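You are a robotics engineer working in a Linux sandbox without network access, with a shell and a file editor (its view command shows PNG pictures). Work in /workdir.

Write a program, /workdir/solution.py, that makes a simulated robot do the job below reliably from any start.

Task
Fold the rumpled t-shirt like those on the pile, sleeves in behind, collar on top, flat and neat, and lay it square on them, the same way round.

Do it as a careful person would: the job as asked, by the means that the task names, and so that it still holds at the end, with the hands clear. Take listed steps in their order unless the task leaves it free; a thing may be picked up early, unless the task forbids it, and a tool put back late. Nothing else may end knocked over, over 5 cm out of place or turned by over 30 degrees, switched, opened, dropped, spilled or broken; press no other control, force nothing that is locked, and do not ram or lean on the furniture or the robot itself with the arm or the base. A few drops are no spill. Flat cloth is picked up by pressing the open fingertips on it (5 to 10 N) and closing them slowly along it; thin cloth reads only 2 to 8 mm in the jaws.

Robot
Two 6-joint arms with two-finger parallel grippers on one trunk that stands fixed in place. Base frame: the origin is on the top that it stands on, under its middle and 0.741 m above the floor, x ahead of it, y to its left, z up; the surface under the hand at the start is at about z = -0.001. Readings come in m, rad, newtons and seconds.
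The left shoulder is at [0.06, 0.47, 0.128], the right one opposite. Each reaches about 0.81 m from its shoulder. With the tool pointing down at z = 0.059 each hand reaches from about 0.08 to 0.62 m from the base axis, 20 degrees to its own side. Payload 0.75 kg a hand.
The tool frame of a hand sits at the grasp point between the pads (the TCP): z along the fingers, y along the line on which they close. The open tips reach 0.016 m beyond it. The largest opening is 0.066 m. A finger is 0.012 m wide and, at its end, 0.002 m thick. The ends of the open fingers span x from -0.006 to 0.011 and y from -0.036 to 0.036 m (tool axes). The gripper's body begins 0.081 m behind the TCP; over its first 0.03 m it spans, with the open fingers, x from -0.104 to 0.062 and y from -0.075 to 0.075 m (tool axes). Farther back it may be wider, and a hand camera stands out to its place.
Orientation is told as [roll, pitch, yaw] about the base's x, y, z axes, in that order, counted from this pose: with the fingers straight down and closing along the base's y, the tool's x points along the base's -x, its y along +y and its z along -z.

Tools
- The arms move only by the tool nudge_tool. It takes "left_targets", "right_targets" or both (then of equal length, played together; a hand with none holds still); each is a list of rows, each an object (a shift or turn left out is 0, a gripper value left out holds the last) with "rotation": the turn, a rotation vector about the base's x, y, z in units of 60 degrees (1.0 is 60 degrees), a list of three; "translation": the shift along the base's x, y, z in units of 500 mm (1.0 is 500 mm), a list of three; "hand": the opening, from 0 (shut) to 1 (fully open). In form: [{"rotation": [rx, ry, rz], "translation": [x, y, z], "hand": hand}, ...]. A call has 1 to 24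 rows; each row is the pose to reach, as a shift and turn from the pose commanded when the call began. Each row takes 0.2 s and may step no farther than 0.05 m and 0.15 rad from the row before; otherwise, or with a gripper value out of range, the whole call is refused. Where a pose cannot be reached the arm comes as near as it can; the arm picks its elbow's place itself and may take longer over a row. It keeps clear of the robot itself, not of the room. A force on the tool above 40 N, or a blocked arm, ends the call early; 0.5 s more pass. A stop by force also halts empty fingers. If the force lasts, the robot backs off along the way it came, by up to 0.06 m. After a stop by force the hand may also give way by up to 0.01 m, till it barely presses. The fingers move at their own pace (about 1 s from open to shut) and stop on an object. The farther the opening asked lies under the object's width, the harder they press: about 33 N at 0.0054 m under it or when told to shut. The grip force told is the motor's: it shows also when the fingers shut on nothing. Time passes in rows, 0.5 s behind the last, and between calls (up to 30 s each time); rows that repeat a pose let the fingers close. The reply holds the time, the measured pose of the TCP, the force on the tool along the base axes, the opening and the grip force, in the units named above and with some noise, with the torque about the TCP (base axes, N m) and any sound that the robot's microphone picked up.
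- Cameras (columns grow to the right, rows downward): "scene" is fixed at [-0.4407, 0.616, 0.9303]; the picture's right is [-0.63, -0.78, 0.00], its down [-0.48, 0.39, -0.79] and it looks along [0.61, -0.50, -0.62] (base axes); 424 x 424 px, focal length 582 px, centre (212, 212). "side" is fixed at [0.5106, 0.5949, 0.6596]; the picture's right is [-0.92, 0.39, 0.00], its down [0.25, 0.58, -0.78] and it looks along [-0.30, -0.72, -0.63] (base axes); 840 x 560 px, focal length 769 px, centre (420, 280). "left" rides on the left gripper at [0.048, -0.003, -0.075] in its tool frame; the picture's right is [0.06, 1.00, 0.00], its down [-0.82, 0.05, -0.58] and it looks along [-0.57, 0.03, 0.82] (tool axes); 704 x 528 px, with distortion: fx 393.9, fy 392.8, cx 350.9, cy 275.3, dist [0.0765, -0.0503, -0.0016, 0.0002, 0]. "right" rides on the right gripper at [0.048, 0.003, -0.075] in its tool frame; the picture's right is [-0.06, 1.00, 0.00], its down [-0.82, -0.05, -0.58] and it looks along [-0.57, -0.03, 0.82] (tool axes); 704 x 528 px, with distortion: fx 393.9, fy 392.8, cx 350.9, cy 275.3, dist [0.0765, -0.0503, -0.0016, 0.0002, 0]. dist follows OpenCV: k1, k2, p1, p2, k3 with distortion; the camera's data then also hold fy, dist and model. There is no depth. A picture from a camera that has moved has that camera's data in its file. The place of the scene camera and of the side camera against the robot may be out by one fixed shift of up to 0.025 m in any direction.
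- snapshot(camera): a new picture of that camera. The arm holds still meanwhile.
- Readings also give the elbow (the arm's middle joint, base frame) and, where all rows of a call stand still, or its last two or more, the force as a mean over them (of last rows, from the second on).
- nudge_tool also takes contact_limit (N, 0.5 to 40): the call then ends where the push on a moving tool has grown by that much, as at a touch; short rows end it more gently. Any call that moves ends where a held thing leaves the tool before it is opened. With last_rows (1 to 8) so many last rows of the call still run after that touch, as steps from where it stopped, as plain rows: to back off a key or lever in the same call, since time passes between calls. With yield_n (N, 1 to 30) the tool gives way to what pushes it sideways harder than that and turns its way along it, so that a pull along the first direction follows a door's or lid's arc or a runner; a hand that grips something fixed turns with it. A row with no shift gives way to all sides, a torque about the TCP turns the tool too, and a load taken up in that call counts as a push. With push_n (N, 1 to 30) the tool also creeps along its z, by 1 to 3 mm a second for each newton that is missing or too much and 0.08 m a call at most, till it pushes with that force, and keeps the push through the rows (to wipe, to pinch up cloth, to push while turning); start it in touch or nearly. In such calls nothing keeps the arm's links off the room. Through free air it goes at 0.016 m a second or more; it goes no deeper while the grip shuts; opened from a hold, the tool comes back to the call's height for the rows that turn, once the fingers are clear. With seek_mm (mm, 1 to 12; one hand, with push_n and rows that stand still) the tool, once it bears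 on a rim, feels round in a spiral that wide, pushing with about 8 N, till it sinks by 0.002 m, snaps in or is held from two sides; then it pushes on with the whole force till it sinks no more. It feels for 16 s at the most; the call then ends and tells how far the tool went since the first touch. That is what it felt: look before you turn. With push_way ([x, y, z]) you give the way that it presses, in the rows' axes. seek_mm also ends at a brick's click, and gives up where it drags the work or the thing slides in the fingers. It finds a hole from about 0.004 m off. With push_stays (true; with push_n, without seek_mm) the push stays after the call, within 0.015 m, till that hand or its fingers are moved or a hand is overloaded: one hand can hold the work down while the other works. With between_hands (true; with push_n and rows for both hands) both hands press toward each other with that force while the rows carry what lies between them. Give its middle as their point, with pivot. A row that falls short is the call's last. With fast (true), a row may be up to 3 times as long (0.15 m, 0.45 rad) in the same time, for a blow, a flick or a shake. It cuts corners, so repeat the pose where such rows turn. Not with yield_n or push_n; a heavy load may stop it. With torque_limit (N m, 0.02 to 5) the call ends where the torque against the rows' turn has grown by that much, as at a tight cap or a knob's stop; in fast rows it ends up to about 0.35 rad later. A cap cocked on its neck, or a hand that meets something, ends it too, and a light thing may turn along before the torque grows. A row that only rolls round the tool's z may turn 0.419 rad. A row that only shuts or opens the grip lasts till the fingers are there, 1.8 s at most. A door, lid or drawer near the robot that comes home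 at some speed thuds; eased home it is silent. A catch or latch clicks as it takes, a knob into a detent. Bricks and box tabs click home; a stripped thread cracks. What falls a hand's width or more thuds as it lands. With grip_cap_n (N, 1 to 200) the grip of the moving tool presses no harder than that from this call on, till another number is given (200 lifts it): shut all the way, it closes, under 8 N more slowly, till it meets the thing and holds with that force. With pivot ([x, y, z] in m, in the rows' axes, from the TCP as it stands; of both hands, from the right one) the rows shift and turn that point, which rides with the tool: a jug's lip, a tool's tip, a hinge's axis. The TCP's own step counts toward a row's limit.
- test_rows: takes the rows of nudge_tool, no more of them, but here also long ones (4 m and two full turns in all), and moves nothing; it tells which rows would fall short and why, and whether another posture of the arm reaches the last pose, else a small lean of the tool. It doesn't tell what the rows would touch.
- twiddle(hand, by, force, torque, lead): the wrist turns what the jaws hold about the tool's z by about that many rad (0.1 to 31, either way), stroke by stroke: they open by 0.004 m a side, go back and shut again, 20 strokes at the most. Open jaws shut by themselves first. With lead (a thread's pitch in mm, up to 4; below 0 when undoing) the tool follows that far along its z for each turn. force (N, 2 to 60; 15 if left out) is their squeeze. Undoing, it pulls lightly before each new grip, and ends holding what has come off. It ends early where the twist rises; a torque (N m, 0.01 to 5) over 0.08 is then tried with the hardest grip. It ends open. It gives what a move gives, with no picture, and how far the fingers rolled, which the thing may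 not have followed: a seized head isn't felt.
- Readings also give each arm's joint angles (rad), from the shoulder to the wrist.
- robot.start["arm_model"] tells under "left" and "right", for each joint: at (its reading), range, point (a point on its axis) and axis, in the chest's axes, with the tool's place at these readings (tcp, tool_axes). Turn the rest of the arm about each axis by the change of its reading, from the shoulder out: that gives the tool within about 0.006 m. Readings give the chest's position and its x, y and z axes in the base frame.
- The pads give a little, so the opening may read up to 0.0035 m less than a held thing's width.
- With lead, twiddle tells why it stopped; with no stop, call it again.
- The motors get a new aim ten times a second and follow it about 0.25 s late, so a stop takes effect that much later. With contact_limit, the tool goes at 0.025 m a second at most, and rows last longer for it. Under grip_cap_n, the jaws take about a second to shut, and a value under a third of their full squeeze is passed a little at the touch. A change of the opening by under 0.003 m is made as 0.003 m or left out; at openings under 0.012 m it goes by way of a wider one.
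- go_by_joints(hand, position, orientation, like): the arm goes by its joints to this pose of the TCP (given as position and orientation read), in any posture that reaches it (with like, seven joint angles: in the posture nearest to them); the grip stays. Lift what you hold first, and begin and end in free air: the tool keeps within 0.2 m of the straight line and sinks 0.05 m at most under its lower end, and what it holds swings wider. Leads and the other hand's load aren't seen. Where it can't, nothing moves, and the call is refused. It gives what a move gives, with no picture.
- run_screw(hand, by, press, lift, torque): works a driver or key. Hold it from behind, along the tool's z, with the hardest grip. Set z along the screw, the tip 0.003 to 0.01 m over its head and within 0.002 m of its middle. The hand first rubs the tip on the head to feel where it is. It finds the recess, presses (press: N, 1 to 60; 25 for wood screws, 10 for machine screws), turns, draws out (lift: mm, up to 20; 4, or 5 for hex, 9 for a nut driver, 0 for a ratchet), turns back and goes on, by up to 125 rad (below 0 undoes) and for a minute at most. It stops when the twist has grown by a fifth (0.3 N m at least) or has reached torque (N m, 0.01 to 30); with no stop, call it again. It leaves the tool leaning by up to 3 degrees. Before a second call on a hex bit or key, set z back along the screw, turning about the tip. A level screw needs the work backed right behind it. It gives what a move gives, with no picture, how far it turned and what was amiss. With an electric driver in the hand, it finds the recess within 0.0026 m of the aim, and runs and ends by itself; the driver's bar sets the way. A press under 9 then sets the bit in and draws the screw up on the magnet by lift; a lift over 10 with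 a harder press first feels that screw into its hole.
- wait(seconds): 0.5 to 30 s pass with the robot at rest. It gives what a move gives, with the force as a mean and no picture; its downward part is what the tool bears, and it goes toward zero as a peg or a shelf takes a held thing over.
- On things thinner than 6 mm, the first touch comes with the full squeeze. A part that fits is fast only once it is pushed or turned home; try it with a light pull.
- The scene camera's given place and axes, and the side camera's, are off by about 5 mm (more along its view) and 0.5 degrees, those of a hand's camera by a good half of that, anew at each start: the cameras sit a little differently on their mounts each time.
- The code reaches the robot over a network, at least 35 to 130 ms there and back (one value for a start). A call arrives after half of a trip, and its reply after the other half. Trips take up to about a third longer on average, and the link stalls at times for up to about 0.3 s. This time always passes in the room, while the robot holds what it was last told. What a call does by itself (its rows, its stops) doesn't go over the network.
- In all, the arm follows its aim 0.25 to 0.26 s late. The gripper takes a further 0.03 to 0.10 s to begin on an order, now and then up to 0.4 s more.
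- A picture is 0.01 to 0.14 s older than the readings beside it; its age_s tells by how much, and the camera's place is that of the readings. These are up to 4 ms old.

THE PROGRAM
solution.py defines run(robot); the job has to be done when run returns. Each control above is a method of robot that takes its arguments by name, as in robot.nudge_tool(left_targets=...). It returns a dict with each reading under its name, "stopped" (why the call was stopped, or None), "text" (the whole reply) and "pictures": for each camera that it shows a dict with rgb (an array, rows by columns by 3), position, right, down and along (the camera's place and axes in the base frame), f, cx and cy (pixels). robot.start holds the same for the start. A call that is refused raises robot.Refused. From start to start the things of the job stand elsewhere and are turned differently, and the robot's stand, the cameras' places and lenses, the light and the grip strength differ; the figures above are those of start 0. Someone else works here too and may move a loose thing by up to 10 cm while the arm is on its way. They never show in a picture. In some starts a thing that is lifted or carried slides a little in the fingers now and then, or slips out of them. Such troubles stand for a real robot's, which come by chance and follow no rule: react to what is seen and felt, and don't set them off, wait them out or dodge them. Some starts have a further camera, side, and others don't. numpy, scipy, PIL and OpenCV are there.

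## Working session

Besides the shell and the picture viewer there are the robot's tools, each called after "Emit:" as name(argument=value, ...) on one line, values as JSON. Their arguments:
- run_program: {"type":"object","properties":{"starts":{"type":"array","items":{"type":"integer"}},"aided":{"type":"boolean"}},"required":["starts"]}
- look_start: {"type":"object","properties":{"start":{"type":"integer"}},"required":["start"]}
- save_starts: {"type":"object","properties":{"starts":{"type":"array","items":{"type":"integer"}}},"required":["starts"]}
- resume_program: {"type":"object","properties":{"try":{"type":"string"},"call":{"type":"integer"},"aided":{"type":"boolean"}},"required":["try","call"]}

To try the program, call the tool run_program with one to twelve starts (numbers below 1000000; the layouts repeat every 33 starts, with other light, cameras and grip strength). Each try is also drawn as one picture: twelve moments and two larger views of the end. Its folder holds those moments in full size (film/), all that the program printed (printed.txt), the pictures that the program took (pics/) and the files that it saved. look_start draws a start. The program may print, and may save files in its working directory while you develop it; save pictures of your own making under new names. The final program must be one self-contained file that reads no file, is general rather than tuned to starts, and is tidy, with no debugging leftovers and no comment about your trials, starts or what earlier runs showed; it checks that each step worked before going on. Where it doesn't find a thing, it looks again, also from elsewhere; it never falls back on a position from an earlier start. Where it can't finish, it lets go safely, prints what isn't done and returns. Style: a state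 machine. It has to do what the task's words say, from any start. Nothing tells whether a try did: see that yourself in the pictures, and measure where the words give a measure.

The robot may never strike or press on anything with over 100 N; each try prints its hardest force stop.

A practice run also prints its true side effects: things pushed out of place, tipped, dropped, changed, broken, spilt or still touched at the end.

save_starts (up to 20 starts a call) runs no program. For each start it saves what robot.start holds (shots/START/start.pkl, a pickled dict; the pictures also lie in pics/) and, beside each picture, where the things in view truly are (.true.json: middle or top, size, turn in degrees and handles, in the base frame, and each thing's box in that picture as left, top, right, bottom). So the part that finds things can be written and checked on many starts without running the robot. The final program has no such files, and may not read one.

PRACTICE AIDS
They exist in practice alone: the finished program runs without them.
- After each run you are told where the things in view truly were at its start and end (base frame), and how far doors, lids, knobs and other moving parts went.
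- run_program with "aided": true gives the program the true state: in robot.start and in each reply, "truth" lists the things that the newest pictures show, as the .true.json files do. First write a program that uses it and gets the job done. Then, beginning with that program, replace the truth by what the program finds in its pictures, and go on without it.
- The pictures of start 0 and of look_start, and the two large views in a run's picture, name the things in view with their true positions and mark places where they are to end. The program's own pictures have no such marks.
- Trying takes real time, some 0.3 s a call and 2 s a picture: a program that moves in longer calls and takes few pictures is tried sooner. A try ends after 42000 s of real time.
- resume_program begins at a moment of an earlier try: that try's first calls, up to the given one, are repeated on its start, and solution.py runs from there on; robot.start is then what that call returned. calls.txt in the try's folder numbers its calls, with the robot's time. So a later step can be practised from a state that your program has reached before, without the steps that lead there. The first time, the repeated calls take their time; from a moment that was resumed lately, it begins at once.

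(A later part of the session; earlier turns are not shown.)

```bash
cd /workdir && cat src/f_shirt.py src/d_hands.py
```

```text
# ---------------------------------------------------------------- the shirt

# Half the outline of the flat shirt: across from its middle line, and up from the hem.
HEM, ARMPIT, CUFF, SLEEVE, SHOULDER, NECK, COLLAR = HALF_OUTLINE = np.array(
    [(0.157, 0), (0.161, 0.252), (0.192, 0.25), (0.232, 0.32), (0.135, 0.384), (0.06, 0.416), (0.05, 0.428)])
OUTLINE = np.vstack([HALF_OUTLINE, HALF_OUTLINE[::-1] * [-1, 1]])
# The print on its front: the lettering, then the number above it.
PRINT = np.array([(-0.05, 0.24), (-0.05, 0.21), (0.05, 0.21), (0.05, 0.24), (0.02, 0.245), (0.02, 0.33), (-0.02, 0.33), (-0.02, 0.245)])
LETTERS_FOOT = 0.219
WAIST = 0.2
FLAT_SLEEVE = (0.247, 0.12)
SPAN = 0.444
DIAGONAL = 0.5
PACKET_WIDTH, PACKET_LENGTH = 0.157, 0.225
TOLERANCE = 0.025
EDGE_ROUNDING = 0.002


class Corner:
    """A convex corner of an outline: its tip, the way into the cloth, and its angle in degrees."""

    def __init__(self, tip, inward, angle):
        self.tip, self.inward, self.angle = tip, inward, angle

    @property
    def grip(self):
        return self.tip + np.interp(self.angle, [60, 130], [0.013, 0.008]) * self.inward


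class Sight:
    """The shirt's silhouette from above."""

    def __init__(self, views, room, height=0.005):
        self.views, self.height = views, height
        grid = Grid(*WORK_AREA, 0.006)
        for step in (0.002, None):
            self.grid, points = grid, grid.points()
            self.mosaic = mosaic = Mosaic(views, grid, room.table + height, room.pile)
            red = mosaic.red & (room.on_table(points) > -0.03) & (abs(points[..., 1]) < 0.66)
            self.mask = ndimage.binary_fill_holes(self.largest(grow(grow(red, 0.007 / grid.step), -0.007 / grid.step)))
            grid = step and Grid(points[self.mask].min(0) - 0.07, points[self.mask].max(0) + 0.07, step)
        green, blue = (cv2.GaussianBlur(mosaic.colour[..., k], (0, 0), 1.0) for k in (1, 2))
        whitish = ~mosaic.red & (green > 0.55) & grow(grow(self.mask, 14), -15)
        self.printed = whitish & (blue > np.where(grow(self.mask, -2), 1.0, 1.025) * green)
        self.mask = ndimage.binary_fill_holes(grow(grow(self.mask | self.printed, 3), -3))
        low = self.mask & (mosaic.red_in_all | grow(self.printed, 8))
        low = ndimage.binary_fill_holes(grow(grow(low, 4), -4)) | grow(self.mask, -14)
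        self.mask = self.largest(grow(grow(self.mask & low, -1), 1))
        self.unseen = points[grow(self.mask, 7) & ~mosaic.seen & (room.free(points) > 0.025)
                             & (room.pile.outside(points) > 0.045)]
        self.cloth = points[self.mask]
        self.area, self.centre = len(self.cloth) * self.grid.step ** 2, self.cloth.mean(0)
        self.print_area = self.printed.sum() * self.grid.step ** 2
        self.outline = outline_of(self.mask, self.grid)
        self.corners = [c for c in self.find_corners() if room.on_table(c.tip) > 0.012
                        and room.pile.outside(c.tip) > 0.025 and mosaic.seen[norm(points - c.tip) < 0.008].all()]

    def largest(self, mask):
        found = blobs(mask)
        if not found or found[0].sum() * self.grid.step ** 2 < 0.002:
            raise Trouble("the shirt is not to be seen")
        return found[0]

    def ends(self):
        """The middles of the cloth's two halves along its length."""
        spread, axes = np.linalg.eigh(np.cov(self.cloth.T))
        return [self.centre + s * np.sqrt(spread[1]) * axes[:, 1] for s in (1, -1)]

    def find_corners(self):
        angles = 0
        for radius in (0.02, 0.04):
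            window = disc(radius / self.grid.step).astype(np.float32)
            share = cv2.filter2D(self.mask.astype(np.float32), -1, window / window.sum())
            angles += 180 * self.grid.sample(share, self.outline)
        corners = []
        for k in np.argsort(angles):
            peak = angles[k] <= angles[norm(self.outline - self.outline[k]) < 0.022].min()
            if peak and angles[k] < 160 and all(norm(c.tip - self.outline[k]) > 0.022 for c in corners):
                corners.append(self.corner_at(self.outline[k], angles[k]))
        return corners

    def corner_at(self, tip, angle=90):
        return Corner(tip, unit(self.cloth[norm(self.cloth - tip) < 0.035].mean(0) - tip), angle)

    def corner_near(self, place, radius):
        near = [c for c in self.corners if norm(c.tip - place) < radius]
        return min(near, key=lambda c: norm(c.tip - place) + 0.0003 * c.angle, default=None)

    def flap_bend(self, corner):
        """How crooked the edge from a corner to the next is, if they are as far apart as a sleeve is long."""
        line = np.roll(self.outline, -norm(self.outline - corner.tip).argmin(), 0) - corner.tip
        bends = [0.02]
        for other in self.corners:
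            edge = other.tip - corner.tip
            end = norm(line - edge).argmin()
            if 0.07 < norm(edge) < 0.105 and end < len(line) / 2 and other.angle < 145:
                # The corners of a short flap read blunt, as the rest of the cloth lies close behind them.
                bends.append(abs(line[:end] @ across(unit(edge))).max()
                             + 0.0003 * sum(max(120 - c.angle, 0) for c in (corner, other)))
        return min(bends)

    def farthest(self, direction, near, radius):
        """The outline's farthest point in a direction, within a circle; None if it has none there."""
        points = self.outline[norm(self.outline - near) < radius]
        return points[(points @ direction).argmax()] if len(points) else None


class Match:
    """The place of a flat shirt that best explains a silhouette with parts folded away."""

    STEP = 0.004

    def __init__(self, sight):
        grid = Grid(sight.centre - 0.5, sight.centre + 0.5, self.STEP)
        mask, printed = (sight.grid.sample(layer.astype(np.float32), grid.points()) for layer in (sight.mask, sight.printed))
        window = Grid((-0.36, -0.36), (0.36, 0.36), self.STEP)

        def attempt(angle):
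            frame = Frame(-0.21 * way(angle), way(angle))
            inside, depth = window.polygon(frame(*OUTLINE.T)), 0
            for sign, region in ((1, inside), (-1, ~inside)):
                depth += sign * self.STEP * cv2.distanceTransform(region.astype(np.uint8), cv2.DIST_L2, 3)
            worth = np.interp(depth, [-0.03, -0.012, 0, 0.012, 0.04], [0, 0.5, 3.0, 3.0, 2.0]).astype(np.float32)
            lettering = grow(window.polygon(frame(*PRINT.T)), 2).astype(np.float32)
            score = (cv2.matchTemplate(mask, worth, cv2.TM_CCORR) - 2 * mask.sum()
                     + 6 * (cv2.matchTemplate(printed, lettering, cv2.TM_CCORR) - 0.7 * printed.sum()))
            best = np.unravel_index(score.argmax(), score.shape)
            return score.max() * self.STEP ** 2, Frame(frame.origin + grid.place(best) - window.high, frame.up)

        tries = [attempt(angle) for angle in np.radians(np.arange(0, 360, 6))]
        rough = heading(max(tries, key=lambda t: t[0])[1].up)
        self.score, self.frame = max((attempt(rough + d) for d in np.radians(np.arange(-4, 5))), key=lambda t: t[0])
        self.lead = self.score - max(score for score, frame in tries if frame.up @ self.frame.up < 0.85)
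        model = grid.polygon(self.frame(*OUTLINE.T))
        self.spill = mask[~grow(model, 3)].sum() / mask.sum()
        self.face_up = printed[grow(grid.polygon(self.frame(*PRINT[:4].T)), 2)].sum() * self.STEP ** 2 > 2e-4
        self.align(sight.grid.points()[sight.printed])
        u, v = self.frame.local(sight.outline).T
        seams = [(abs(s * u - ARMPIT[0]) < 0.014) & (v > 0) & (v < ARMPIT[1]) for s in (1, -1)]
        self.seam_length = 0.01 * min(len(np.unique(v[seam] // 0.01)) for seam in seams)
        self.sleeves = [self.sleeve(sight, s) for s in (1, -1)]
        self.waist = [self.waist_grip(sight, s) for s in (1, -1)]

    def align(self, printed):
        """Slide the frame along the shirt to suit the lettering, if all of that shows."""
        u, v = self.frame.local(printed).T
        letters = (abs(abs(u) - 0.042) < 0.018) & (abs(v - LETTERS_FOOT - 0.008) < 0.035)
        if letters.sum() > 80 and np.ptp(u[letters]) > 0.085:
            self.frame = Frame(self.frame(0, np.percentile(v[letters], 5) - LETTERS_FOOT), self.frame.up)

    def sleeve(self, sight, side):
        """A sleeve's tip if it lies open, else None."""
        place, outward = self.frame(*SLEEVE * (side, 1)), unit(self.frame(side, 0.3) - self.frame.origin)
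        tip = sight.farthest(outward, place, 0.07)
        return sight.corner_at(tip) if tip is not None and abs((tip - place) @ outward) < 0.045 else None

    def waist_grip(self, sight, side):
        """Where to pinch the waist if the side's edge runs straight there, else None."""
        u, v = self.frame.local(sight.outline).T
        edge = (abs(v - WAIST + 0.005) < 0.03) & (abs(side * u - ARMPIT[0]) < 0.014)
        if edge.any() and np.ptp(v[edge]) > 0.05:
            return self.frame(np.median(u[edge]) - side * 0.012, WAIST)
        return None


class Folded:
    """The shirt doubled over its waist: the frame stands on the middle of that fold and points to the collar."""

    def __init__(self, sight, roughly_up):
        self.sight, line = sight, sight.outline

        def edge(up):
            return line[line @ up < np.percentile(line @ up, 3) + 0.005]

        up = max(way(heading(roughly_up) + np.radians(np.arange(-40, 41))), key=lambda up: np.ptp(edge(up) @ across(up)))
        frame = Frame(edge(up).mean(0), up)
        for _ in range(2):
            u, v = frame.local(line).T
            beside = u[(v > 0.012) & (v < 0.034)]
            if len(beside) < 8:
                raise Trouble("the shirt has no straight fold")
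            ends = np.array([np.percentile(beside[s * (beside - beside.mean()) >= 0], 50 - 30 * s) for s in (1, -1)])
            along = abs(u - ends.mean()) < max(0.45 * np.ptp(ends), 0.01)
            along &= v < np.percentile(v[along], 25) + 0.025
            slope, offset = np.polyfit(u[along] - ends.mean(), v[along], 1)
            frame = Frame(frame(ends.mean(), offset), unit(frame.up - slope * across(frame.up)))
        self.frame, self.width = frame, np.ptp(ends)
        self.u, self.v = frame.local(line).T
        self.length = np.percentile(self.v, 98)

    def length_at(self, u):
        near = abs(self.u - u) < 0.008
        return self.v[near].max() if near.any() else 0.0

    def edge_at(self, side, v):
        near = abs(self.v - v) < 0.008
        return (side * self.u[near]).max() if near.any() else 0.0

    def sleeve(self, side):
        """The outermost corner on one side, about where the sleeve's tip belongs."""
        astray = np.maximum(abs(self.v - FLAT_SLEEVE[1]) - 0.015, 0)
        return self.sight.corner_at(self.sight.outline[np.argmax(side * self.u - 0.4 * astray)])

    def slack(self, side):
        """How far a sleeve's tip is from lying straight out."""
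        u, v = self.frame.local(self.sleeve(side).tip)
        return max(FLAT_SLEEVE[0] - side * u, 0.5 * abs(v - FLAT_SLEEVE[1]))



class Stack:
    """The topmost shirt of the pile: how high it lies above the pile as that was, and its print and edges in the pile's axes."""

    def __init__(self, views, pile):
        self.pile, grid = pile, Grid(pile.centre - 0.2, pile.centre + 0.2, 0.002)
        places = pile.local(grid.points())

        def votes(height):
            mosaics = [Mosaic([view], grid, pile.top + height) for view in views]
            solid = [ndimage.binary_fill_holes(grow(grow(mosaic.red, 6), -6)) for mosaic in mosaics]
            return np.sum([(cloth, grow(mosaic.seen, -4) & ~cloth, grow(cloth, -3) & mosaic.seen & ~mosaic.red)
                           for cloth, mosaic in zip(solid, mosaics)], 0)

        def agreement(height):
            pale = votes(height)[2]
            return (pale ** 2).sum() / (pale.sum() + 50)

        self.rise = max(np.arange(-0.008, 0.06, 0.004), key=agreement)
        cloth, _, pale = votes(self.rise)
        printed = pale / np.maximum(cloth, 1) * (pile.outside(grid.points()) < 0.01) + 1e-9
        self.print_area, self.print_middle = printed.sum() * grid.step ** 2, np.tensordot(printed, places) / printed.sum()
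        cloth, bare, _ = votes(0.02)
        hull = np.vstack([places[blob] for blob in blobs(grow(grow((cloth > 1) & (bare == 0), -2), 2))[:1]] + [(0, 0)])
        self.edges = np.array([-hull.min(0), hull.max(0)])
        self.bare = self.rise < 0.006 and self.print_area > 0.85 * pile.print_area

    def fault(self):
        """What is amiss, in words, or None."""
        pile = self.pile
        excess = self.edges - pile.size / 2 - EDGE_ROUNDING
        if not 0.01 < self.rise < 0.05 or self.print_area < 0.6 * pile.print_area:
            return "its front does not lie flat on top"
        if abs(excess.sum(0)).max() > TOLERANCE:
            return "it has not the size of the others"
        if abs(excess).max() > TOLERANCE or abs(self.print_middle - pile.print_middle).max() > TOLERANCE:
            return "it does not lie square on the others"
        return None

# ---------------------------------------------------------------- pinching and carrying

HOVER = 0.075
NEARLY_TOUCHING = 0.008
PRESS = 5
THINNEST_GRIP = 0.0008
SAG = 0.022
# The hand may lean from the attitude asked for: a lattice of further splay and tilt.
LEANS = 0.2 * np.array([[i + j / 2, j * 0.866] for i in range(-12, 13) for j in range(-12, 13)])
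LEANS = np.array(sorted(LEANS[norm(LEANS) < 1.9], key=norm))
NEXT_LEANS = norm(LEANS[:, None] - LEANS).argsort(1)[:, :7]
PINCH_LEANS = (LEANS[:, 1] == 0) & (norm(LEANS) < 0.85)


class Hold:
    """A pinch and the way that it is carried.

    `track` has rows of the fingertips' x, y and height over the table, of their turn about the vertical,
    of their tilt, which swings them towards the heading `inward`, and of their splay, which swings them to the
    right of it. Its first row is the pinch. The fingers close along `inward` turned by `twist`.
    `stiffness` tells how much splay and tilt matter on the way, `cost` how much worse this hold is than others.
    `deeper` tells how each row moves if the pinch is shifted into the cloth; by default it turns with the hand."""

    def __init__(self, inward, track, twist=0.0, cost=0.0, opening=0.03, deeper=None, stiffness=(0.02, 0.02)):
        self.inward, self.twist, self.cost, self.opening, self.stiffness = inward, twist, cost, opening, stiffness
        self.track = np.pad(np.asarray(track, float), ((0, 0), (0, 6 - len(track[0]))))
        self.deeper = way(inward + self.track[:, 3]) if deeper is None else deeper

    def adapt(self, room, misses):
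        """After misses, take a bigger bite with the outer finger lower. Keep the fingertips from straddling a plate's edge."""
        self.opening += 0.008 * min(misses, 2)
        self.track[0, 4] = self.track[0, 4] or 0.25 * (misses % 2)
        tips = self.track[0, :2] + np.outer([0.5, -0.5], self.opening * way(self.inward + self.twist))
        for depth, aside in product(0.004 * np.arange(min(misses, 3), 9), (0, 1, -1)):
            shifts = depth * (np.cos(aside) * self.deeper + np.sin(aside) * across(self.deeper))
            steps = room.off_plates(tips + shifts[0])
            if steps.min() > 0.012 or steps.max() < -0.005:
                self.track[:, :2] += shifts
                self.cost += 50 * depth
                return
        self.cost += 3


def twisted(inward, track, slack=1.0, **details):
    """The choice of holds whose fingers close up to `slack` off the heading `inward`."""
    return [Hold(inward, track, twist, 0.5 * abs(twist), **details) for twist in slack * np.linspace(-1, 1, 5)]


def crowding(gap):
    return (np.maximum(0.025 - gap, 0) / 0.02) ** 2


def postures(arm, tips, axes, room):
    """For fingertips and tool axes: the joints, the arm's spheres, and the strain, infinite where impossible."""
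    rise = 0.0085 * abs(axes[..., 2, 0]) + SAG * norm(tips[..., :2] - arm.shoulder[:2]) ** 2
    q, reached = arm.solve(tips - axes @ [0.0025, 0, TIP] + rise[..., None] * UP, axes)
    reached &= norm(tips[..., :2]) > POST_FOOT + 0.015
    spheres, strain = np.zeros(reached.shape + (len(ARM_RADII), 3), np.float32), np.full(reached.shape, np.inf)
    spheres[reached] = arm.spheres(q[reached])
    gap = room.gap_to(spheres[reached])
    stretched = (np.maximum([0.78, 0.4] - q[reached][:, [2, 4]], 0) / 0.25) ** 2
    strain[reached] = np.where(gap > 0, crowding(gap) + stretched.sum(1), np.inf)
    return q, spheres, strain


class Reach:
    """One arm's way of doing a hold, with the hand rolled by a given angle."""

    def __init__(self, arm, hold, roll, room):
        self.arm, self.hold, self.room = arm, hold, room
        track = np.vstack([hold.track[:1], hold.track])
        track[:2, 2] += [HOVER, NEARLY_TOUCHING + hold.opening / 2 * abs(np.sin(track[0, 4]))]
        track[:2, 2] += (PILE_HEIGHT + 0.008) * (room.pile.outside(track[0, :2]) < 0)
        track[:, 2] += PLATE_HEIGHT * (room.off_plates(track[:, :2]) < 0.015)
        self.tips = track[:, :3] + room.table * UP
        self.angles, self.roll = track[:, 3:] + [hold.inward, 0, 0], roll
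        self.leaning = np.array([(0, 0), (2, 2)] + [hold.stiffness] * (len(track) - 3) + [(0.7, 1)]) @ LEANS.T ** 2
        strain = self.lattice(slice(2), PINCH_LEANS)[2].max(0) + self.leaning[1, PINCH_LEANS]
        self.pinch_cost = hold.cost + strain.min()
        self.choices = None

    def postures(self, tips, angles, leans):
        turn, tilt, splay = np.moveaxis(angles, -1, 0)
        axes = tool_axes(turn, tilt + leans[..., 1]) @ rot_z(-self.hold.twist) @ rot_x(splay + leans[..., 0])
        return postures(self.arm, tips, axes @ rot_z(self.roll), self.room)

    def lattice(self, rows, leans):
        return self.postures(self.tips[rows, None], self.angles[rows, None], LEANS[leans])

    def route(self, other=None):
        """Choose a lean for each row, clear of the other arm's spheres if given. Returns the cost."""
        self.choices = self.choices or self.lattice(slice(None), slice(None))
        q, spheres, strain = self.choices
        cost = 0.3 * strain + self.leaning
        if other is not None:
            rows, leans = np.nonzero(np.isfinite(cost))
            cost[rows, leans] += 0.3 * crowding(gap_between(spheres[rows, leans], other[rows]) - 0.005)
        total, steps = np.where(PINCH_LEANS, cost[0] + cost[1] + 0.7 * strain[1], np.inf), []
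        for row in range(2, len(cost)):
            jump = abs(q[row, :, None] - q[row - 1, NEXT_LEANS]).max(-1)
            options = total[NEXT_LEANS] + np.where(jump < 1.0, 0.3 * jump ** 2, np.inf)
            steps.append(NEXT_LEANS[np.arange(len(LEANS)), options.argmin(1)])
            total = options.min(1) + cost[row]
        self.cost = self.hold.cost + total.min()
        picks = [total.argmin()]
        for step in steps[::-1]:
            picks.insert(0, step[picks[0]])
        rough = LEANS[picks[:1] + picks]
        for width in (2.0, 1.0, 0.1):
            leans = ndimage.gaussian_filter1d(rough, width, axis=0, mode="nearest")
            leans[:2] = rough[:2]
            self.leans = leans  #DEV
            self.joints, self.spheres, smooth = self.postures(self.tips, self.angles, leans)
            if smooth.max() < strain[np.arange(1, len(cost)), picks].max() + 0.4:
                break
        return self.cost


def reaches(arm, holds, room):
    """An arm's ways of doing one of some holds, the best first."""
    ways = [Reach(arm, hold, roll, room) for hold in holds for roll in (np.pi / 2, -np.pi / 2)]
    return sorted((reach for reach in ways if reach.pinch_cost < np.inf), key=lambda reach: reach.pinch_cost)


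def best_route(ways, other=None):
    best = None
    for reach in ways:
        if best is not None and reach.pinch_cost + 0.5 * (best.cost - best.pinch_cost) > best.cost + 0.01:
            break
        if reach.route(other) < (np.inf if best is None else best.cost):
            best = reach
    return best


class Hands(Mover):
    """Pinches cloth and carries it along planned tracks."""

    misses = 0

    def plan(self, choices):
        """Reaches for one arm or for both, given each one's choice of holds; None if there are none."""
        for hold in sum(choices.values(), []):
            hold.adapt(self.room, self.misses)
        ways = [reaches(arm, holds, self.room) for arm, holds in choices.items()]
        if not all(ways):
            return None
        if len(ways) == 1:
            reach = best_route(ways[0])
            return reach and [reach]
        ways.sort(key=lambda found: -found[0].pinch_cost)
        last = best_route(ways[0])
        for turn in (1, 0, 1, 0):
            reach = last and best_route(ways[turn], last.spheres)
            if reach and gap_between(reach.spheres, last.spheres).min() > (0.012 if turn else 0.002):
                return [reach, last]
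            last = reach
        return None

    def hover(self, plan):
        self.rest([arm for arm in self.arms if arm not in [reach.arm for reach in plan]])
        self.travel({r.arm: r.joints[0] for r in plan}, hand=plan[0].hold.opening / FULL_OPENING)

    def pinch(self, plan):
        """Press the fingertips on the cloth, more firmly after a miss, and shut them. Tells whether every hand has cloth."""
        arms = [reach.arm for reach in plan]
        self.play({r.arm: [(r.joints[0] + f * (r.joints[1] - r.joints[0]), r.arm.hand) for f in (0.45, 0.75, 0.9, 1)]
                   for r in plan})
        self.play({r.arm: [(r.joints[1], r.arm.hand)] * 7 for r in plan},
                  push_n=PRESS + 2 * min(self.misses, 2), push_way=[0, 0, -1])
        DEV.shots(self, arms)  #DEV
        self.play({arm: [(arm.joints, 0.0)] for arm in arms})
        # Jaws that meet a thick bunch squeeze only gently, till they are shut a second time from nearly closed.
        weak = [arm for arm in arms if self.reply[arm.name + "_finger_force"] < 13 and self.opening(arm) < 0.0055]
        for hand in (0.09, 0.0) if weak else ():
            self.play({arm: [(arm.joints, hand)] for arm in weak})
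        DEV.log('pinch', len(weak), [self.opening(arm) for arm in arms])  #DEV
        self.misses = 0 if self.holding(arms) else self.misses + 1
        return not self.misses

    def holding(self, arms):
        return all(self.opening(arm) > THINNEST_GRIP for arm in arms)

    def carry(self, plan):
        """Follow the tracks. Tells whether the cloth is still held at their end."""
        arrived = self.play({r.arm: [(q, 0.0) for q in r.joints[2:]] for r in plan})
        return arrived and self.holding([r.arm for r in plan])

    def let_go(self, arms, opening=0.02):
        hand = opening / FULL_OPENING
        paths = {}
        for arm in arms:
            place, axes = arm.pose
            paths[arm] = [(arm.joints, hand)]
            for back, rise in ((0.02, 0.0), (0.04, 0.005), (0.05, 0.04)):
                q = arm.inverse(place + rise * UP - back * axes[:, 2], axes)
                clear = q is not None and self.room.clearance(arm, q) > -0.005
                paths[arm].append((q if clear else paths[arm][-1][0], hand))
        self.play(paths)

    def withdraw(self):
        """Open the hands, and take them up and away."""
        busy = [arm for arm in self.arms if arm.hand < 1]
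        if busy:
            self.let_go(busy, 0.03)
        self.rest(self.arms)


def effort(plan):
    return np.inf if plan is None else sum(reach.cost for reach in plan)


def spaced(corners, step=0.04):
    """Rows along a polyline of tracks' states."""
    corners = np.asarray(corners, float)
    rows = [corners[0]]
    for a, b in zip(corners, corners[1:]):
        count = int(np.ceil(max(norm((b - a)[:3]) / step, norm((b - a)[3:]) / 0.14, 0.1)))
        rows += [a + k / count * (b - a) for k in range(1, count + 1)]
    return np.array(rows)
```

```bash
cd /workdir && cat src/e_look.py src/dev.py src/c_motion.py
```

```text
# ---------------------------------------------------------------- looking

# Camera place, spot faced and heading of the picture's top, for the left arm; mirrored for the right.
OVERVIEW = (((0.25, 0.25, 0.50), (0.22, 0.20), -2.1), ((0.12, 0.20, 0.48), (0.00, 0.20), -2.27),
            ((0.33, 0.17, 0.48), (0.40, 0.15), -1.57), ((0.27, 0.25, 0.47), (0.40, 0.22), -0.17))
WORK_AREA = ((-0.45, -0.7), (0.8, 0.7))
EYE_HEIGHT = 0.44


class Eyes(Hands):
    """Takes and joins the hand cameras' pictures."""

    def overview(self):
        self.rest(self.arms)
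        views = []
        for eye, spot, top in OVERVIEW:
            self.travel({arm: eye_joints(arm, np.multiply(eye, [1, arm.side, 1]), at(spot, 0) * [1, arm.side, 1],
                                         top * arm.side) for arm in self.arms})
            views += [self.snapshot(arm) for arm in self.arms]
        self.rest(self.arms)
        return views

    def views_of(self, arm, wishes):
        """Pictures for rows of (spot, camera height, turn of the picture)."""
        self.rest([self.other(arm)])
        views = []
        for xy, height, turn in wishes:
            q = self.vantage(arm, xy, height, turn * arm.side)
            if q is not None:
                self.travel({arm: q})
                views.append(self.snapshot(arm))
        return views

    def views_over(self, spots, axis, height):
        """Pictures from above some spots, each by the nearer arm, with their free middle along the heading `axis`."""
        views = []
        for arm in self.arms:
            wishes = [(xy, height, wrap(2 * (axis - arm.bearing(xy)) + arm.side) / 2 * arm.side - 0.5)
                      for xy in spots if (xy[1] > 0) == (arm is self.left)]
            if wishes:
                views += self.views_of(arm, wishes)
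        return views

    def look(self, ends, height):
        """The shirt as it lies about two spots, with more pictures where a part of it is hidden."""
        axis = heading(ends[1] - ends[0])
        spots = [end + s * 0.06 * across(way(axis)) for end, order in zip(ends, (1, -1)) for s in (order, -order)]
        views = self.views_over(spots, axis, EYE_HEIGHT)
        sight = Sight(views, self.room, height)
        for turn in (1.0, -1.0, 0.5):
            if norm(sight.centre - np.mean(ends, 0)) > 0.07:
                spots = ends = sight.ends()
            elif len(sight.unseen) > 25:
                spots = [sight.unseen[norm(sight.unseen - np.median(sight.unseen, 0)).argmin()]]
            else:
                break
            views += self.views_over(spots, axis + turn, EYE_HEIGHT)
            sight = Sight(views, self.room, height)
        self.rest(self.arms)
        return sight

    def still_lies(self, sight, reach):
        """Whether the cloth under a hovering hand lies as it was seen."""
        spot = reach.hold.track[0, :2]
        grid = Grid(spot - 0.07, spot + 0.07, 0.002)
        now = Mosaic([self.snapshot(reach.arm)], grid, self.room.table + sight.height, self.room.pile)
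        before = sight.grid.sample(sight.mosaic.red.astype(np.float32), grid.points()) > 0.5
        changed = grow(now.seen & (now.red != before), -5)
        DEV.hover(now, before, changed)  #DEV
        return changed.sum() * grid.step ** 2 < 4e-4

    def look_at_pile(self):
        pile = self.room.pile
        spots = [Frame(pile.centre, pile.up)(u, v) for u, v in ((0.05, 0.07), (-0.05, 0.07), (-0.05, -0.07), (0.05, -0.07))]
        views = self.views_over(spots, heading(pile.up), 0.4)
        self.rest(self.arms)
        return views

    def measure_pile(self):
        """Find the pile again: from close by where it was, else in pictures of the whole table. Tells whether it was."""
        before, views = self.room.pile, self.look_at_pile()
        pile = find_pile(views, before.top, before)
        if pile is None or norm(pile.centre - before.centre) > 0.03:
            pile = find_pile(views + self.overview(), before.top, before)
        self.room.pile = pile or before
        return pile is not None

    def map_room(self, views):
        mosaic = Mosaic(views, Grid(*WORK_AREA, 0.004), self.room.table)
        edges = find_edges(mosaic)
        self.room.edges = [(normal, offset) for normal, offset, _ in edges]
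        self.room.walls = [(normal, offset) for normal, offset, wall in edges if wall]
        points = mosaic.grid.points()
        return points[grow(mosaic.red, -2) & (self.room.on_table(points) > 0) & (abs(points[..., 1]) < 0.55)]

    def survey(self):
        """Find the table and the pile, and calibrate the arms on what lies there."""
        views = self.overview()
        cloth = self.map_room(views)
        if len(cloth) < 500:
            raise Trouble("no shirts are to be seen")
        middles = cloth[[cloth[:, 1].argmax(), cloth[:, 1].argmin()]]
        for _ in range(10):
            nearest = norm(cloth[:, None] - middles).argmin(1)
            middles = np.array([cloth[nearest == k].mean(0) for k in (0, 1)])
        for arm, (own, far) in zip(self.arms, (middles, middles[::-1])):
            views += self.views_of(arm, [(own, 0.3, -2.0), (far, 0.4, -0.7), (far, 0.36, 1.0),
                                         (own, 0.4, 0.6), (own, 0.3, 2.0)])
        calibrate(self.arms, views, [])
        touches = []
        for arm in self.arms[::-1]:
            self.rest([self.other(arm)])
            spots = Grid((-0.2, -0.3), (0.4, 0.3), 0.02).points().reshape(-1, 2)
            spots = spots[(abs(norm(spots - arm.shoulder[:2]) - 0.4) < 0.16) & (self.room.free(spots) > 0.04)]
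            bare = np.array([norm(cloth[::5] - spot).min() for spot in spots])
            for spot in spots[np.argsort(0.1 * norm(spots - [0.27, 0]) - np.minimum(bare, 0.07))]:
                q = arm.inverse(at(spot, 0.02), tool_axes(arm.bearing(spot)))
                if q is not None and self.room.clearance(arm, q) > 0.03:
                    touches.append((arm, self.touch_table(arm, spot)))
                    break
        self.rest(self.arms)
        self.room.table = calibrate(self.arms, views, touches)[0]
        self.map_room(views)
        self.room.pile = find_pile(views, self.room.table + PILE_HEIGHT)
        return views


import os
os.environ['OPENBLAS_NUM_THREADS'] = '1'
import pickle, time, numpy as np
np.set_printoptions(precision=3, suppress=True, linewidth=200)
class DEV:
    t0 = time.time(); n = 0; truth = None; k = 0; quiet = False
    @staticmethod
    def log(*a):
        if DEV.quiet: return
        if os.environ.get('OFFLINE'): return print(*a)
        with open('log.txt', 'a') as f: print(f'[{time.time()-DEV.t0:.0f} c{DEV.n}]', *a, file=f)
    @staticmethod
    def call(rig, batch, options):
        r = rig.reply
        extra = [l for l in r['text'].split('\n') if not l.startswith(('left_', 'right_', 'chest', 'time_s'))]
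        with open('moves.txt', 'a') as f:
            print(f'[{time.time()-DEV.t0:.0f} c{DEV.n}] t', r['time_s'], len(next(iter(batch.values()))), options, *[f"| {a.name[0]} {a.commanded[0]} err {np.round(1e3*(np.array(r[a.name+'_position'])-a.commanded[0]))} F {r[a.name+'_wrist_force']} op {a.hand:.2f} {r[a.name+'_opening']} {r[a.name+'_finger_force']}" for a in batch], *extra, file=f)
    @staticmethod
    def save(name, obj):
        if os.environ.get('OFFLINE'): return
        with open(name + '.pkl', 'wb') as f: pickle.dump(obj, f)
    @staticmethod
    def views(views):
        import cv2
        return [({k: (cv2.imencode('.png', v)[1] if k == 'rgb' else v) for k, v in w.picture.items()}, w.arm.name, w.joints, w.arm.offsets, w.arm.mount) for w in views]
    @staticmethod
    def shots(rig, arms):
        for a in arms: rig.robot.snapshot(camera=a if isinstance(a, str) else a.name)
    @staticmethod
    def hover(now, before, changed):
        import cv2
        t = (now.seen * (2.0 * now.red - 1))[10:-10, 10:-10].astype('f4'); s = cv2.matchTemplate((2.0 * before - 1).astype('f4'), t, cv2.TM_CCORR)
        s -= 6 * np.hypot(*(np.indices(s.shape) - 10)); DEV.log('hover shift mm', 2 * (np.array(np.unravel_index(s.argmax(), s.shape)) - 10), 'changed cm2', changed.sum() * 0.04)
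    @staticmethod
    def mark(rig, tag, views=None, **more):
        DEV.k += 1
        st = dict(n=DEV.n, tag=tag, room=rig.room.__dict__ | {'pile': rig.room.pile and rig.room.pile.__dict__}, arms=[a.__dict__ for a in rig.arms], reply={k: v for k, v in rig.reply.items() if k != 'pictures'}, truth=DEV.truth, views=views and DEV.views(views), **more)
        DEV.save(f'st{DEV.k:02d}', st); DEV.log('MARK', DEV.k, tag, 't', rig.reply['time_s'])
    @staticmethod
    def restore(rig, st):
        rig.room.__dict__.update(st['room']); p = Packet.__new__(Packet); p.__dict__.update(st['room']['pile']); rig.room.pile = p
        for a, d in zip(rig.arms, st['arms']): a.__dict__.update(d)
        rig.reply = st['reply']; DEV.truth = st['truth']; DEV.n = st['n']
        import cv2
        return [View(dict(p, rgb=cv2.imdecode(p['rgb'], 1)), rig.arms[n == 'right'], q) for p, n, q, _, _ in st['views'] or []]
    @staticmethod
    def resume(rig):
        import glob
        if not rig.robot.start['time_s']: return None, None
        for f in sorted(glob.glob('/workdir/runs/*_start' + os.getcwd().split('_start')[-1].split('_')[0] + '/st*.pkl'))[::-1]:
            st = pickle.load(open(f, 'rb'))
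            if abs(st['reply']['time_s'] - rig.robot.start['time_s']) < 0.15:
                DEV.k = int(f[-6:-4]); V = DEV.restore(rig, st); DEV.log('resumed', f); return V, st
        raise RuntimeError('no state at %s' % rig.robot.start['time_s'])
    stop_at = None; max_moves = 30
    @staticmethod
    def job(j): return dict(memory=dict(j.memory.__dict__, site=j.memory.site and j.memory.site.__dict__), height=j.sight and j.sight.height, **{k: getattr(j, k) for k in ('moves', 'hangs')})
    @staticmethod
    def adopt(j, V, st):
        d = dict(st['job']); j.memory.__dict__.update(d.pop('memory')); h = d.pop('height'); j.__dict__.update(d); j.rate_sites()
        if st['tag'] == 'end': return j.check_pile
        j.sight = Sight(V, j.room, h); m = j.memory
        if m.collar_way is not None: m.site = Frame(**m.site) if m.site else Folded(j.sight, m.collar_way).frame
        return j.judge
    @staticmethod
    def first_state(j):
        V, st = DEV.resume(j)
        return st and DEV.adopt(j, V, st)
    @staticmethod
    def enough(j): return j.moves > DEV.max_moves
    @staticmethod
    def plan(plan, cost):
        DEV.log('plan', round(cost, 2), plan and [(r.arm.name, round(float(r.cost), 2), r.hold.track[0, :2], r.hold.track[-1, :2], len(r.joints)) for r in plan])
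        if os.environ.get('OFFLINE') and plan: DEV.last = plan; raise StopAsyncIteration
        if plan: DEV.save(f'plan{DEV.k:02d}', [(r.arm.name, r.hold.inward, r.hold.track, r.joints) for r in plan])
    class Spy:
        def __init__(s, robot):
            s._r = robot; s.start = robot.start; s.Refused = robot.Refused; s._see(robot.start)
        def _see(s, r):
            for t in r.get('truth') or []:
                if t['name'] == 'red t-shirt': DEV.truth = t
        def __getattr__(s, k):
            def f(**kw):
                r = getattr(s._r, k)(**kw); DEV.n += 1; s._see(r); return r
            return f
    @staticmethod
    def guard(f):
        def g(robot):
            try: f(DEV.Spy(robot))
            except Exception:
                import traceback; DEV.log('CRASH', traceback.format_exc()); print('CRASH')
        return g
# ---------------------------------------------------------------- the room

POST_FOOT, POST_FOOT_HEIGHT, POST_POLE = 0.05, 0.12, 0.018
PLATE_FRONT, PLATE_INNER, PLATE_HEIGHT, TURRET = 0.168, 0.36, 0.008, 0.097
PILE_HEIGHT = 0.04


class Trouble(Exception):
    """A step cannot be done from here."""


class Room:
    """What the hands have to keep clear of, as far as it is known."""

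    def __init__(self):
        self.table = -0.005
        self.edges = []
        self.walls = []
        self.pile = None

    def on_table(self, xy):
        return np.min([offset - xy @ normal for normal, offset in self.edges], 0)

    def off_plates(self, xy):
        excess = np.stack([abs(xy[..., 0]) - PLATE_FRONT, PLATE_INNER - abs(xy[..., 1])], -1)
        return norm(np.maximum(excess, 0)) + np.minimum(excess.max(-1), 0)

    def off_turrets(self, xy):
        return np.hypot(xy[..., 0] - 0.06, abs(xy[..., 1]) - 0.47) - TURRET

    def free(self, xy):
        """How far places on the table are from its edges and from all that stands on it."""
        gaps = [self.on_table(xy), self.off_plates(xy), norm(xy) - POST_FOOT]
        return np.min(gaps + ([self.pile.outside(xy)] if self.pile else []), 0)

    def clearance(self, arm, q):
        return self.gap_to(arm.spheres(q))

    def gap_to(self, centres):
        xy, z = centres[..., :2], centres[..., 2]
        blocks = [(norm(xy) - POST_FOOT, POST_FOOT_HEIGHT), (self.off_turrets(xy), 0.16)]
        sunk = np.where(np.arange(len(ARM_RADII)) == 0, 0.02, 0.0)
        if self.pile is not None:
            blocks.append((self.pile.outside(xy), self.pile.top - sunk))
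        gaps = [np.hypot(np.maximum(beside, 0), np.maximum(z - top, 0)) for beside, top in blocks]
        # The arms pass the post only on its front side.
        gaps += [np.hypot(np.maximum(xy[..., 0], 0), xy[..., 1]) - POST_POLE, z - self.table + 0.01 + sunk]
        gaps += [offset - xy @ normal - 0.01 for normal, offset in self.walls]
        return (np.min(gaps, 0) - ARM_RADII).min(-1)


def gap_between(a, b):
    """The least gap between two arms' spheres."""
    squares = (a * a).sum(-1)[..., None] + (b * b).sum(-1)[..., None, :] - 2 * a @ np.swapaxes(b, -1, -2)
    return (np.sqrt(abs(squares)) - ARM_RADII[:, None] - ARM_RADII).min((-1, -2))


def eye_joints(arm, eye, target, top):
    """Joints that put the hand camera at `eye`, facing `target`, the picture's top towards `top`."""
    along = unit(np.asarray(target) - eye)
    right = unit(np.cross(along, at(way(top), 0)))
    axes = np.stack([np.cross(right, along), right, along], 1) @ rot_y(CAMERA_TILT)
    return arm.inverse(eye - axes @ CAMERA_PLACE, axes)


class Mover(Rig):
    """Moves of the empty hands."""

    def __init__(self, robot):
        super().__init__(robot)
        self.room = Room()

    def other(self, arm):
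        return self.left if arm is self.right else self.right

    def rest_joints(self, arm):
        place = np.array([0.27, 0.38 * arm.side, 0.24])
        return arm.inverse(place, tool_axes(arm.bearing(place)))

    def sweep(self, start, goal):
        """Postures on the straight way through joint space."""
        shares = np.linspace(0, 1, 9)
        count = 1
        for arm in goal:
            poses = [arm.forward(start[arm] + f * (goal[arm] - start[arm])) for f in shares]
            for (p, r), (p2, r2) in zip(poses, poses[1:]):
                count = max(count, 8 * norm(p2 - p) / ROW_STEP, 8 * norm(rotvec(r2 @ r.T)) / ROW_TURN)
        count = int(np.ceil(count))
        return [{arm: start[arm] + k / count * (goal[arm] - start[arm]) for arm in goal} for k in range(1, count + 1)]

    def margin(self, posture):
        """The least gap of the moving arms to the room and to each other."""
        left, right = (posture.get(arm, arm.joints) for arm in self.arms)
        return min(gap_between(self.left.spheres(left), self.right.spheres(right)),
                   *(self.room.clearance(arm, q) for arm, q in posture.items()))

    def travel(self, goal, hand=1.0):
        """Go to these joints through free air, drawing the arms in on the way if need be."""
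        start = {arm: arm.joints for arm in goal}
        floor = {arm: min(arm.pose[0][2], arm.forward(goal[arm])[0][2], 0.12) - 0.02 for arm in goal}

        def safety(path):
            return min(min(self.margin(step), *(arm.forward(q)[0][2] - floor[arm] for arm, q in step.items()))
                       for step in path)

        needed = min(safety([start, goal]), 0.01) - 0.003
        path = self.sweep(start, goal)
        for facing, share in product((None, goal, start), (0.3, 0.6, 1.0)):
            if safety(path) >= needed:
                break
            middle = {arm: (1 - share) * (start[arm] + goal[arm]) / 2 + share * self.rest_joints(arm) for arm in goal}
            for arm in goal:
                middle[arm][[0, 5]] = (facing or middle)[arm][0], (start[arm][5] + goal[arm][5]) / 2
            path = max(path, self.sweep(start, middle) + self.sweep(middle, goal), key=safety)
        if safety(path) < needed: DEV.log('unsafe', round(safety(path), 3), round(needed, 3))  #DEV
        if safety(path) < needed - 0.015 or not self.play({arm: [(step[arm], hand) for step in path] for arm in goal}):
            raise Trouble("an arm's way is not free")

    def rest(self, arms):
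        goal = {arm: self.rest_joints(arm) for arm in arms if norm(arm.joints - self.rest_joints(arm)) > 0.1}
        if goal:
            self.travel(goal)
        for arm in arms:
            if not arm.anchored:
                self.anchor(arm)

    def touch_table(self, arm, xy):
        """Set the shut fingertips lightly on the table. Returns the joints' readings there."""
        axes = tool_axes(arm.bearing(xy))
        above, near = (arm.inverse(at(xy, self.room.table + z), axes) for z in (0.14, TIP + 0.022))
        self.travel({arm: above}, hand=0.0)
        self.play({arm: [(near, 0.0)]})
        self.play({arm: [(near, 0.0)] * 16}, push_n=4)
        joints = arm.read_joints(self.reply)
        self.play({arm: [(above, 0.0)]})
        return joints

    def vantage(self, arm, xy, height, turn):
        """Joints for a view of `xy` from as nearly above as can be; `turn` is the picture's top
        counted from the arm's own direction."""
        bearing = arm.bearing(xy)
        for back in np.arange(0, 0.4, 0.04):
            eye = at(xy - back * way(bearing), height)
            for top in turn + np.array([0, 0.3, -0.3]):
                q = eye_joints(arm, eye, at(xy, 0), bearing + top)
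                if q is not None and q[4] > 0.3 and self.room.clearance(arm, q) > 0.025:
                    return q
        return None
```

```bash
cd /workdir/dev && cat hm.py lg.sh ev.py v2.py p5.py | head -150; cat queue.txt; for s in 40 62 46 11 14 16 22 24 9 27 43 35; do echo $s $(grep -n "MARK" ../runs/073_start$s/log.txt | grep -B1 end | awk '{print $2,$4,$5}' | tr '\n' ' '); done
```

```text
from off import *
# hm.py cols files : height maps by plane sweep, in the pile's frame (or packet's)
def sweep(V,g,zs,win=5):
    best=[];cols=[]
    for z in zs:
        ims=[];ws=[];cs=[]
        for v in V:
            rgb,free=v.from_above(g,z); a=np.log(rgb.astype('f4').sum(2)+20); a=cv2.GaussianBlur(a,(0,0),0.8)-cv2.GaussianBlur(a,(0,0),4)
            a/=np.sqrt(cv2.GaussianBlur(a*a,(0,0),4))+0.004; ims.append(a); ws.append(grow(free,-6).astype('f4')); cs.append(rgb/v.table_colour())
        ims=np.array(ims);ws=np.array(ws);n=ws.sum(0);s=(ims*ws).sum(0);q=(ims*ims*ws).sum(0)
        best.append(cv2.GaussianBlur(s*s-q,(0,0),win)/(cv2.GaussianBlur(n*(n-1),(0,0),win)+0.5)); cols.append((np.array(cs)*ws[...,None]).sum(0)/(n[...,None]+1e-6))
    B=ndimage.gaussian_filter1d(np.array(best),1,axis=0); B=B+np.array([cv2.GaussianBlur(b,(0,0),12) for b in B])
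    k=cv2.medianBlur(B.argmax(0).astype('u1'),9); return zs[k],np.take_along_axis(np.array(cols),k[None,...,None].astype(int),0)[0]
class RG(Grid):
    def __init__(s,c,up,half,step): Grid.__init__(s,(-half,-half*0.85),(half,half*0.85),step); s.f=Frame(c,up)
    def points(s): p=Grid.points(s); return s.f(p[...,1],p[...,0])
    def px(s,p): u,v=s.f.local(np.array(p[:2])); return px(s,(v,u))
if __name__=='__main__':
  A=[];B=[]
  for f in sys.argv[2:]:
    E,V,st=loadst(f); P=E.room.pile; g=RG(P.centre,P.up,0.15,0.001); z0=0.03
    if st['tag']!='end':
        F=Folded(Sight(V,E.room,0.012),st['job']['memory']['collar_way']); g=RG(F.frame(0,0.11),F.frame.up,0.15,0.001); z0=0
    H,C=sweep(V,g,E.room.table+np.arange(0,z0+0.07,0.002))
    im=np.clip(C*220,0,255).astype('u1').copy(); h=cv2.applyColorMap(np.clip((H-E.room.table-z0)/0.07*255,0,255).astype('u1'),cv2.COLORMAP_TURBO)[...,::-1].copy()
    for i in (im,h):
        cv2.rectangle(i,px(g,(0.1145,0.0945)),px(g,(-0.1145,-0.0945)),(0,0,0))
    if st['truth']: cv2.polylines(im,[np.array([g.px(p) for p in st['truth']['corners']])],True,(0,0,255))
    A.append(label(im,f.split('runs/')[-1].replace('_start',' s')[:-4]+' %d'%(st['truth']['top_z']*1e3-E.room.table*1e3 if st['truth'] else 0)));B.append(h)
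  tile(A+B*(sys.argv[1][0]!="+"),int(sys.argv[1]))
#!/bin/bash
# lg.sh run starts...
r=$1; shift
for s in "$@"; do echo "=== $s"; grep -v "STATE judge\|STATE inspect\|hover\|pinch \[\|STATE recover\|STATE find_things" /workdir/runs/${r}_start$s/log.txt | cut -c1-190 | sed 's/array//g; s/np.float64//g; s/True/T/g; s/False/F/g; s/, //g; s/STATE //' | grep -v "^\[.*\] \(cal\|pile\) " | awk '/ plan /{print $1,$2,$4; next} /MARK/{print "MARK"$4, $2; next} {print}' | tr '\n' ' ' | sed 's/\[[0-9]* c[0-9]*\] //g; s/MARK/\nM/g; s/ 0\./ ./g; s/\[0\./[./g'; echo; done
from off import *
# ev.py run starts : truth corners of the laid shirt in the frame of the true pile (mean of both shirts)
run=sys.argv[1]
for s in sys.argv[2:]:
    fs=sorted(glob.glob(f'/workdir/runs/{run}_start{s}/st*.pkl')) if s.isdigit() else sorted(glob.glob(f'/workdir/runs/{s}/st*.pkl'))
    st=pickle.load(open(fs[-1],'rb'))
    if st['tag']!='end' or not st['truth']: continue
    n=int(fs[-1].split('_start')[1].split('/')[0].split('_')[0])%33
    T={}
    for f in glob.glob(f'/workdir/shots/{n}/pics/*.true.json'):
        d=json.load(open(f)); d=d if isinstance(d,list) else d.get('things',d)
        for t in d:
            if t['name'].startswith('folded'): T[round(t['centre'][2],2)]=t
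    P=st['room']['pile']; c,up=P['centre'],P['up']; tag='seen'
    if len(T)==2:
        lo,hi=[T[k] for k in sorted(T)]
        if run=='v': print(hi)
        ang=[v for k,v in hi.items() if 'turn' in k or 'yaw' in k][0]
        u2=way(np.radians(ang+90)); F=Frame(np.array(hi['centre'][:2]),u2); tag='est-top %s %.0f low-top %s'%(np.round(F.local(c)*1e3),np.degrees(wrap(heading(up)-heading(u2))),np.round(F.local(np.array(lo['centre'][:2]))*1e3))
    else: F=Frame(c,up)
    t=st['truth']; C=F.local(np.array(t['corners'])[:,:2]); C=C[np.lexsort((C[:,0],C[:,1]>0))]
    print(s,'corners',np.round(C*1e3).astype(int).tolist(),'neck',np.round(F.local(np.array(t['neck'][:2]))*1e3),'mid',np.round(F.local(np.array(t['centre'][:2]))*1e3),'top',round((t['top_z']-st['room']['table'])*1e3),tag)
from hm import *
# v2.py runs... : hang picture, final ortho, final height map
A=[];B=[];Cc=[]
for run in sys.argv[1:]:
    f=sorted(glob.glob(f'/workdir/runs/{run}*/st*.pkl'))[-1]; E,V,st=loadst(f); P=E.room.pile
    fs=[x for x in sorted(glob.glob(f'/workdir/runs/{run}*/pics/*_side.png')) if '/000_' not in x]
    if fs:
        c=json.load(open(fs[0][:-3]+'json')); d=at(P.centre+0.13*P.up,0.17)-c['position']; z=d@c['along']; u,v=c['cx']+c['f']*(d@c['right'])/z,c['cy']+c['f']*(d@c['down'])/z; s=255/(0.28*c['f']/z)
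        Cc.append(np.clip(1.5*cv2.warpAffine(cv2.imread(fs[0])[...,::-1],np.array([[s,0,127-s*u],[0,s,150-s*v]]),(255,300),flags=cv2.INTER_CUBIC),0,255).astype('u1'))
    g=RG(P.centre,P.up,0.15,0.001); H,C=sweep(V,g,E.room.table+np.arange(0,0.1,0.002))
    im=np.clip(C*220,0,255).astype('u1').copy(); h=cv2.applyColorMap(np.clip((H-E.room.table-0.03)/0.07*255,0,255).astype('u1'),cv2.COLORMAP_TURBO)[...,::-1].copy()
    for i in (im,h): cv2.rectangle(i,px(g,(0.1145,0.0945)),px(g,(-0.1145,-0.0945)),(0,0,0))
    A.append(label(im,run+' %d'%(st['truth']['top_z']*1e3-E.room.table*1e3 if st['truth'] else 0)));B.append(h)
tile(Cc+A+B,len(A))

def _pop():
    if os.environ.get('OFFLINE'): return eval(os.environ.get('VAR', '{}'))
    L = open('/workdir/dev/queue.txt').read().strip().split('\n'); open('/workdir/dev/queue.txt', 'w').write('\n'.join(L[1:] or L)); DEV.log('VAR', L[0]); return eval(L[0])
VAR = _pop(); G = VAR.get
def _carry(self, plan):
    n = len(plan[0].joints); cuts = [2] + [n - k for k in VAR.get('film', [14])] + [n]
    for a, b in zip(cuts, cuts[1:]):
        ok = self.play({r.arm: [(q, 0.0) for q in r.joints[a:b]] for r in plan})
        if b < n: DEV.shots(self, G('cams', ['side']))
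    return ok
Hands.carry = _carry

def stacking(start, size, pile, side, bow, short):
    (width, length), inset, iu = size, G('iv', 0.015), G('iu', 0.015)
    goal = Frame(pile.centre - (length / 2 - G('shift', 0.01) + short / 4) * pile.up, pile.up)
    first, last = swing_of(side * across(start.up)), swing_of(-side * across(goal.up))
    apart, taut, top = width - 2 * iu, width - 2 * iu + G('stretch', 0.012), length + G('top', 0.015)
    lift = ((inset, 0, G('t0', 0.3)), *G('lift', ((0.05, 0.09, 0.3), (0.12, 0.16, 0.15), (0.18, 0.2, 0), (0.18, 0.26, 0))))
    share, height = np.array(G('path', LAYING)).T
    low = G('low', 0.065)
    lay = np.c_[inset + (length + G('more', 0.025) - 0.75 * short) * (1 - share), low + (top - low) * height, -G('slant', 1.0) * share]
    lay = np.vstack([[lay[0, 0], top + 0.025, 0]] * (SETTLING_ROWS + 3) + [lay])
    if G('pull'):
        lay[:, 0] += G('pull'); lay = np.vstack([lay, lay[-1] - [G('pull'), 0, 0]])
    states = [(*start(0, v), z, first, slant, taut if z and G('early') else apart) for v, z, slant in lift]
    states.append((*clear_of_post((start(0, 0.18) + goal(0, length)) / 2, bow), 0.28, (first + last) / 2, 0, taut))
    aside = 0.4 * short * np.sign(-pile.centre[1] * pile.up[0])
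    states += [(*goal(aside * v / length, v), z, last, min(slant, -20 * short), taut - G('relax', 0) * (z < 0.1)) for v, z, slant in lay]

    def hold(track, sign, slant, splay):
        risen = np.minimum(np.maximum.accumulate(track[:, 2]) / G('risen', 0.2), 1)
        more = np.c_[np.zeros((len(track), 3)), slant * risen, 0 * risen, splay + (1 - risen) * (G('flare', FLARE) - slant)]
        return Hold(heading(start.up) - sign * slant, track + sign * more, cost=0.5 * abs(slant - 0.8),
                    opening=G('opening', 0.044), stiffness=(0.3, 0.08))

    return [[hold(track, sign, slant, splay) for slant in G('slants', (0.4, 0.8, 1.1)) for splay in G('splays', (0.55, 0.9, 1.25))]
            for track, sign in zip(both_tracks(states, 0.035), (side, -side))]
dict(iv=0.006, relax=0.015, shift=0.005)40 c288] 12 inspect c320] 13 end
62 c214] 8 inspect c246] 9 end
46 c208] 8 inspect c241] 9 end
11 c192] 7 inspect c226] 8 end
14 c198] 7 inspect c230] 8 end
16 c219] 8 inspect c254] 9 end
22 c250] 10 inspect c283] 11 end
24 c201] 7 inspect c233] 8 end
9 c752] 30 inspect c784] 31 end
27 c407] 17 inspect c440] 18 end
43 c282] 11 inspect c314] 12 end c630] 26 inspect c662] 27 end
35
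```

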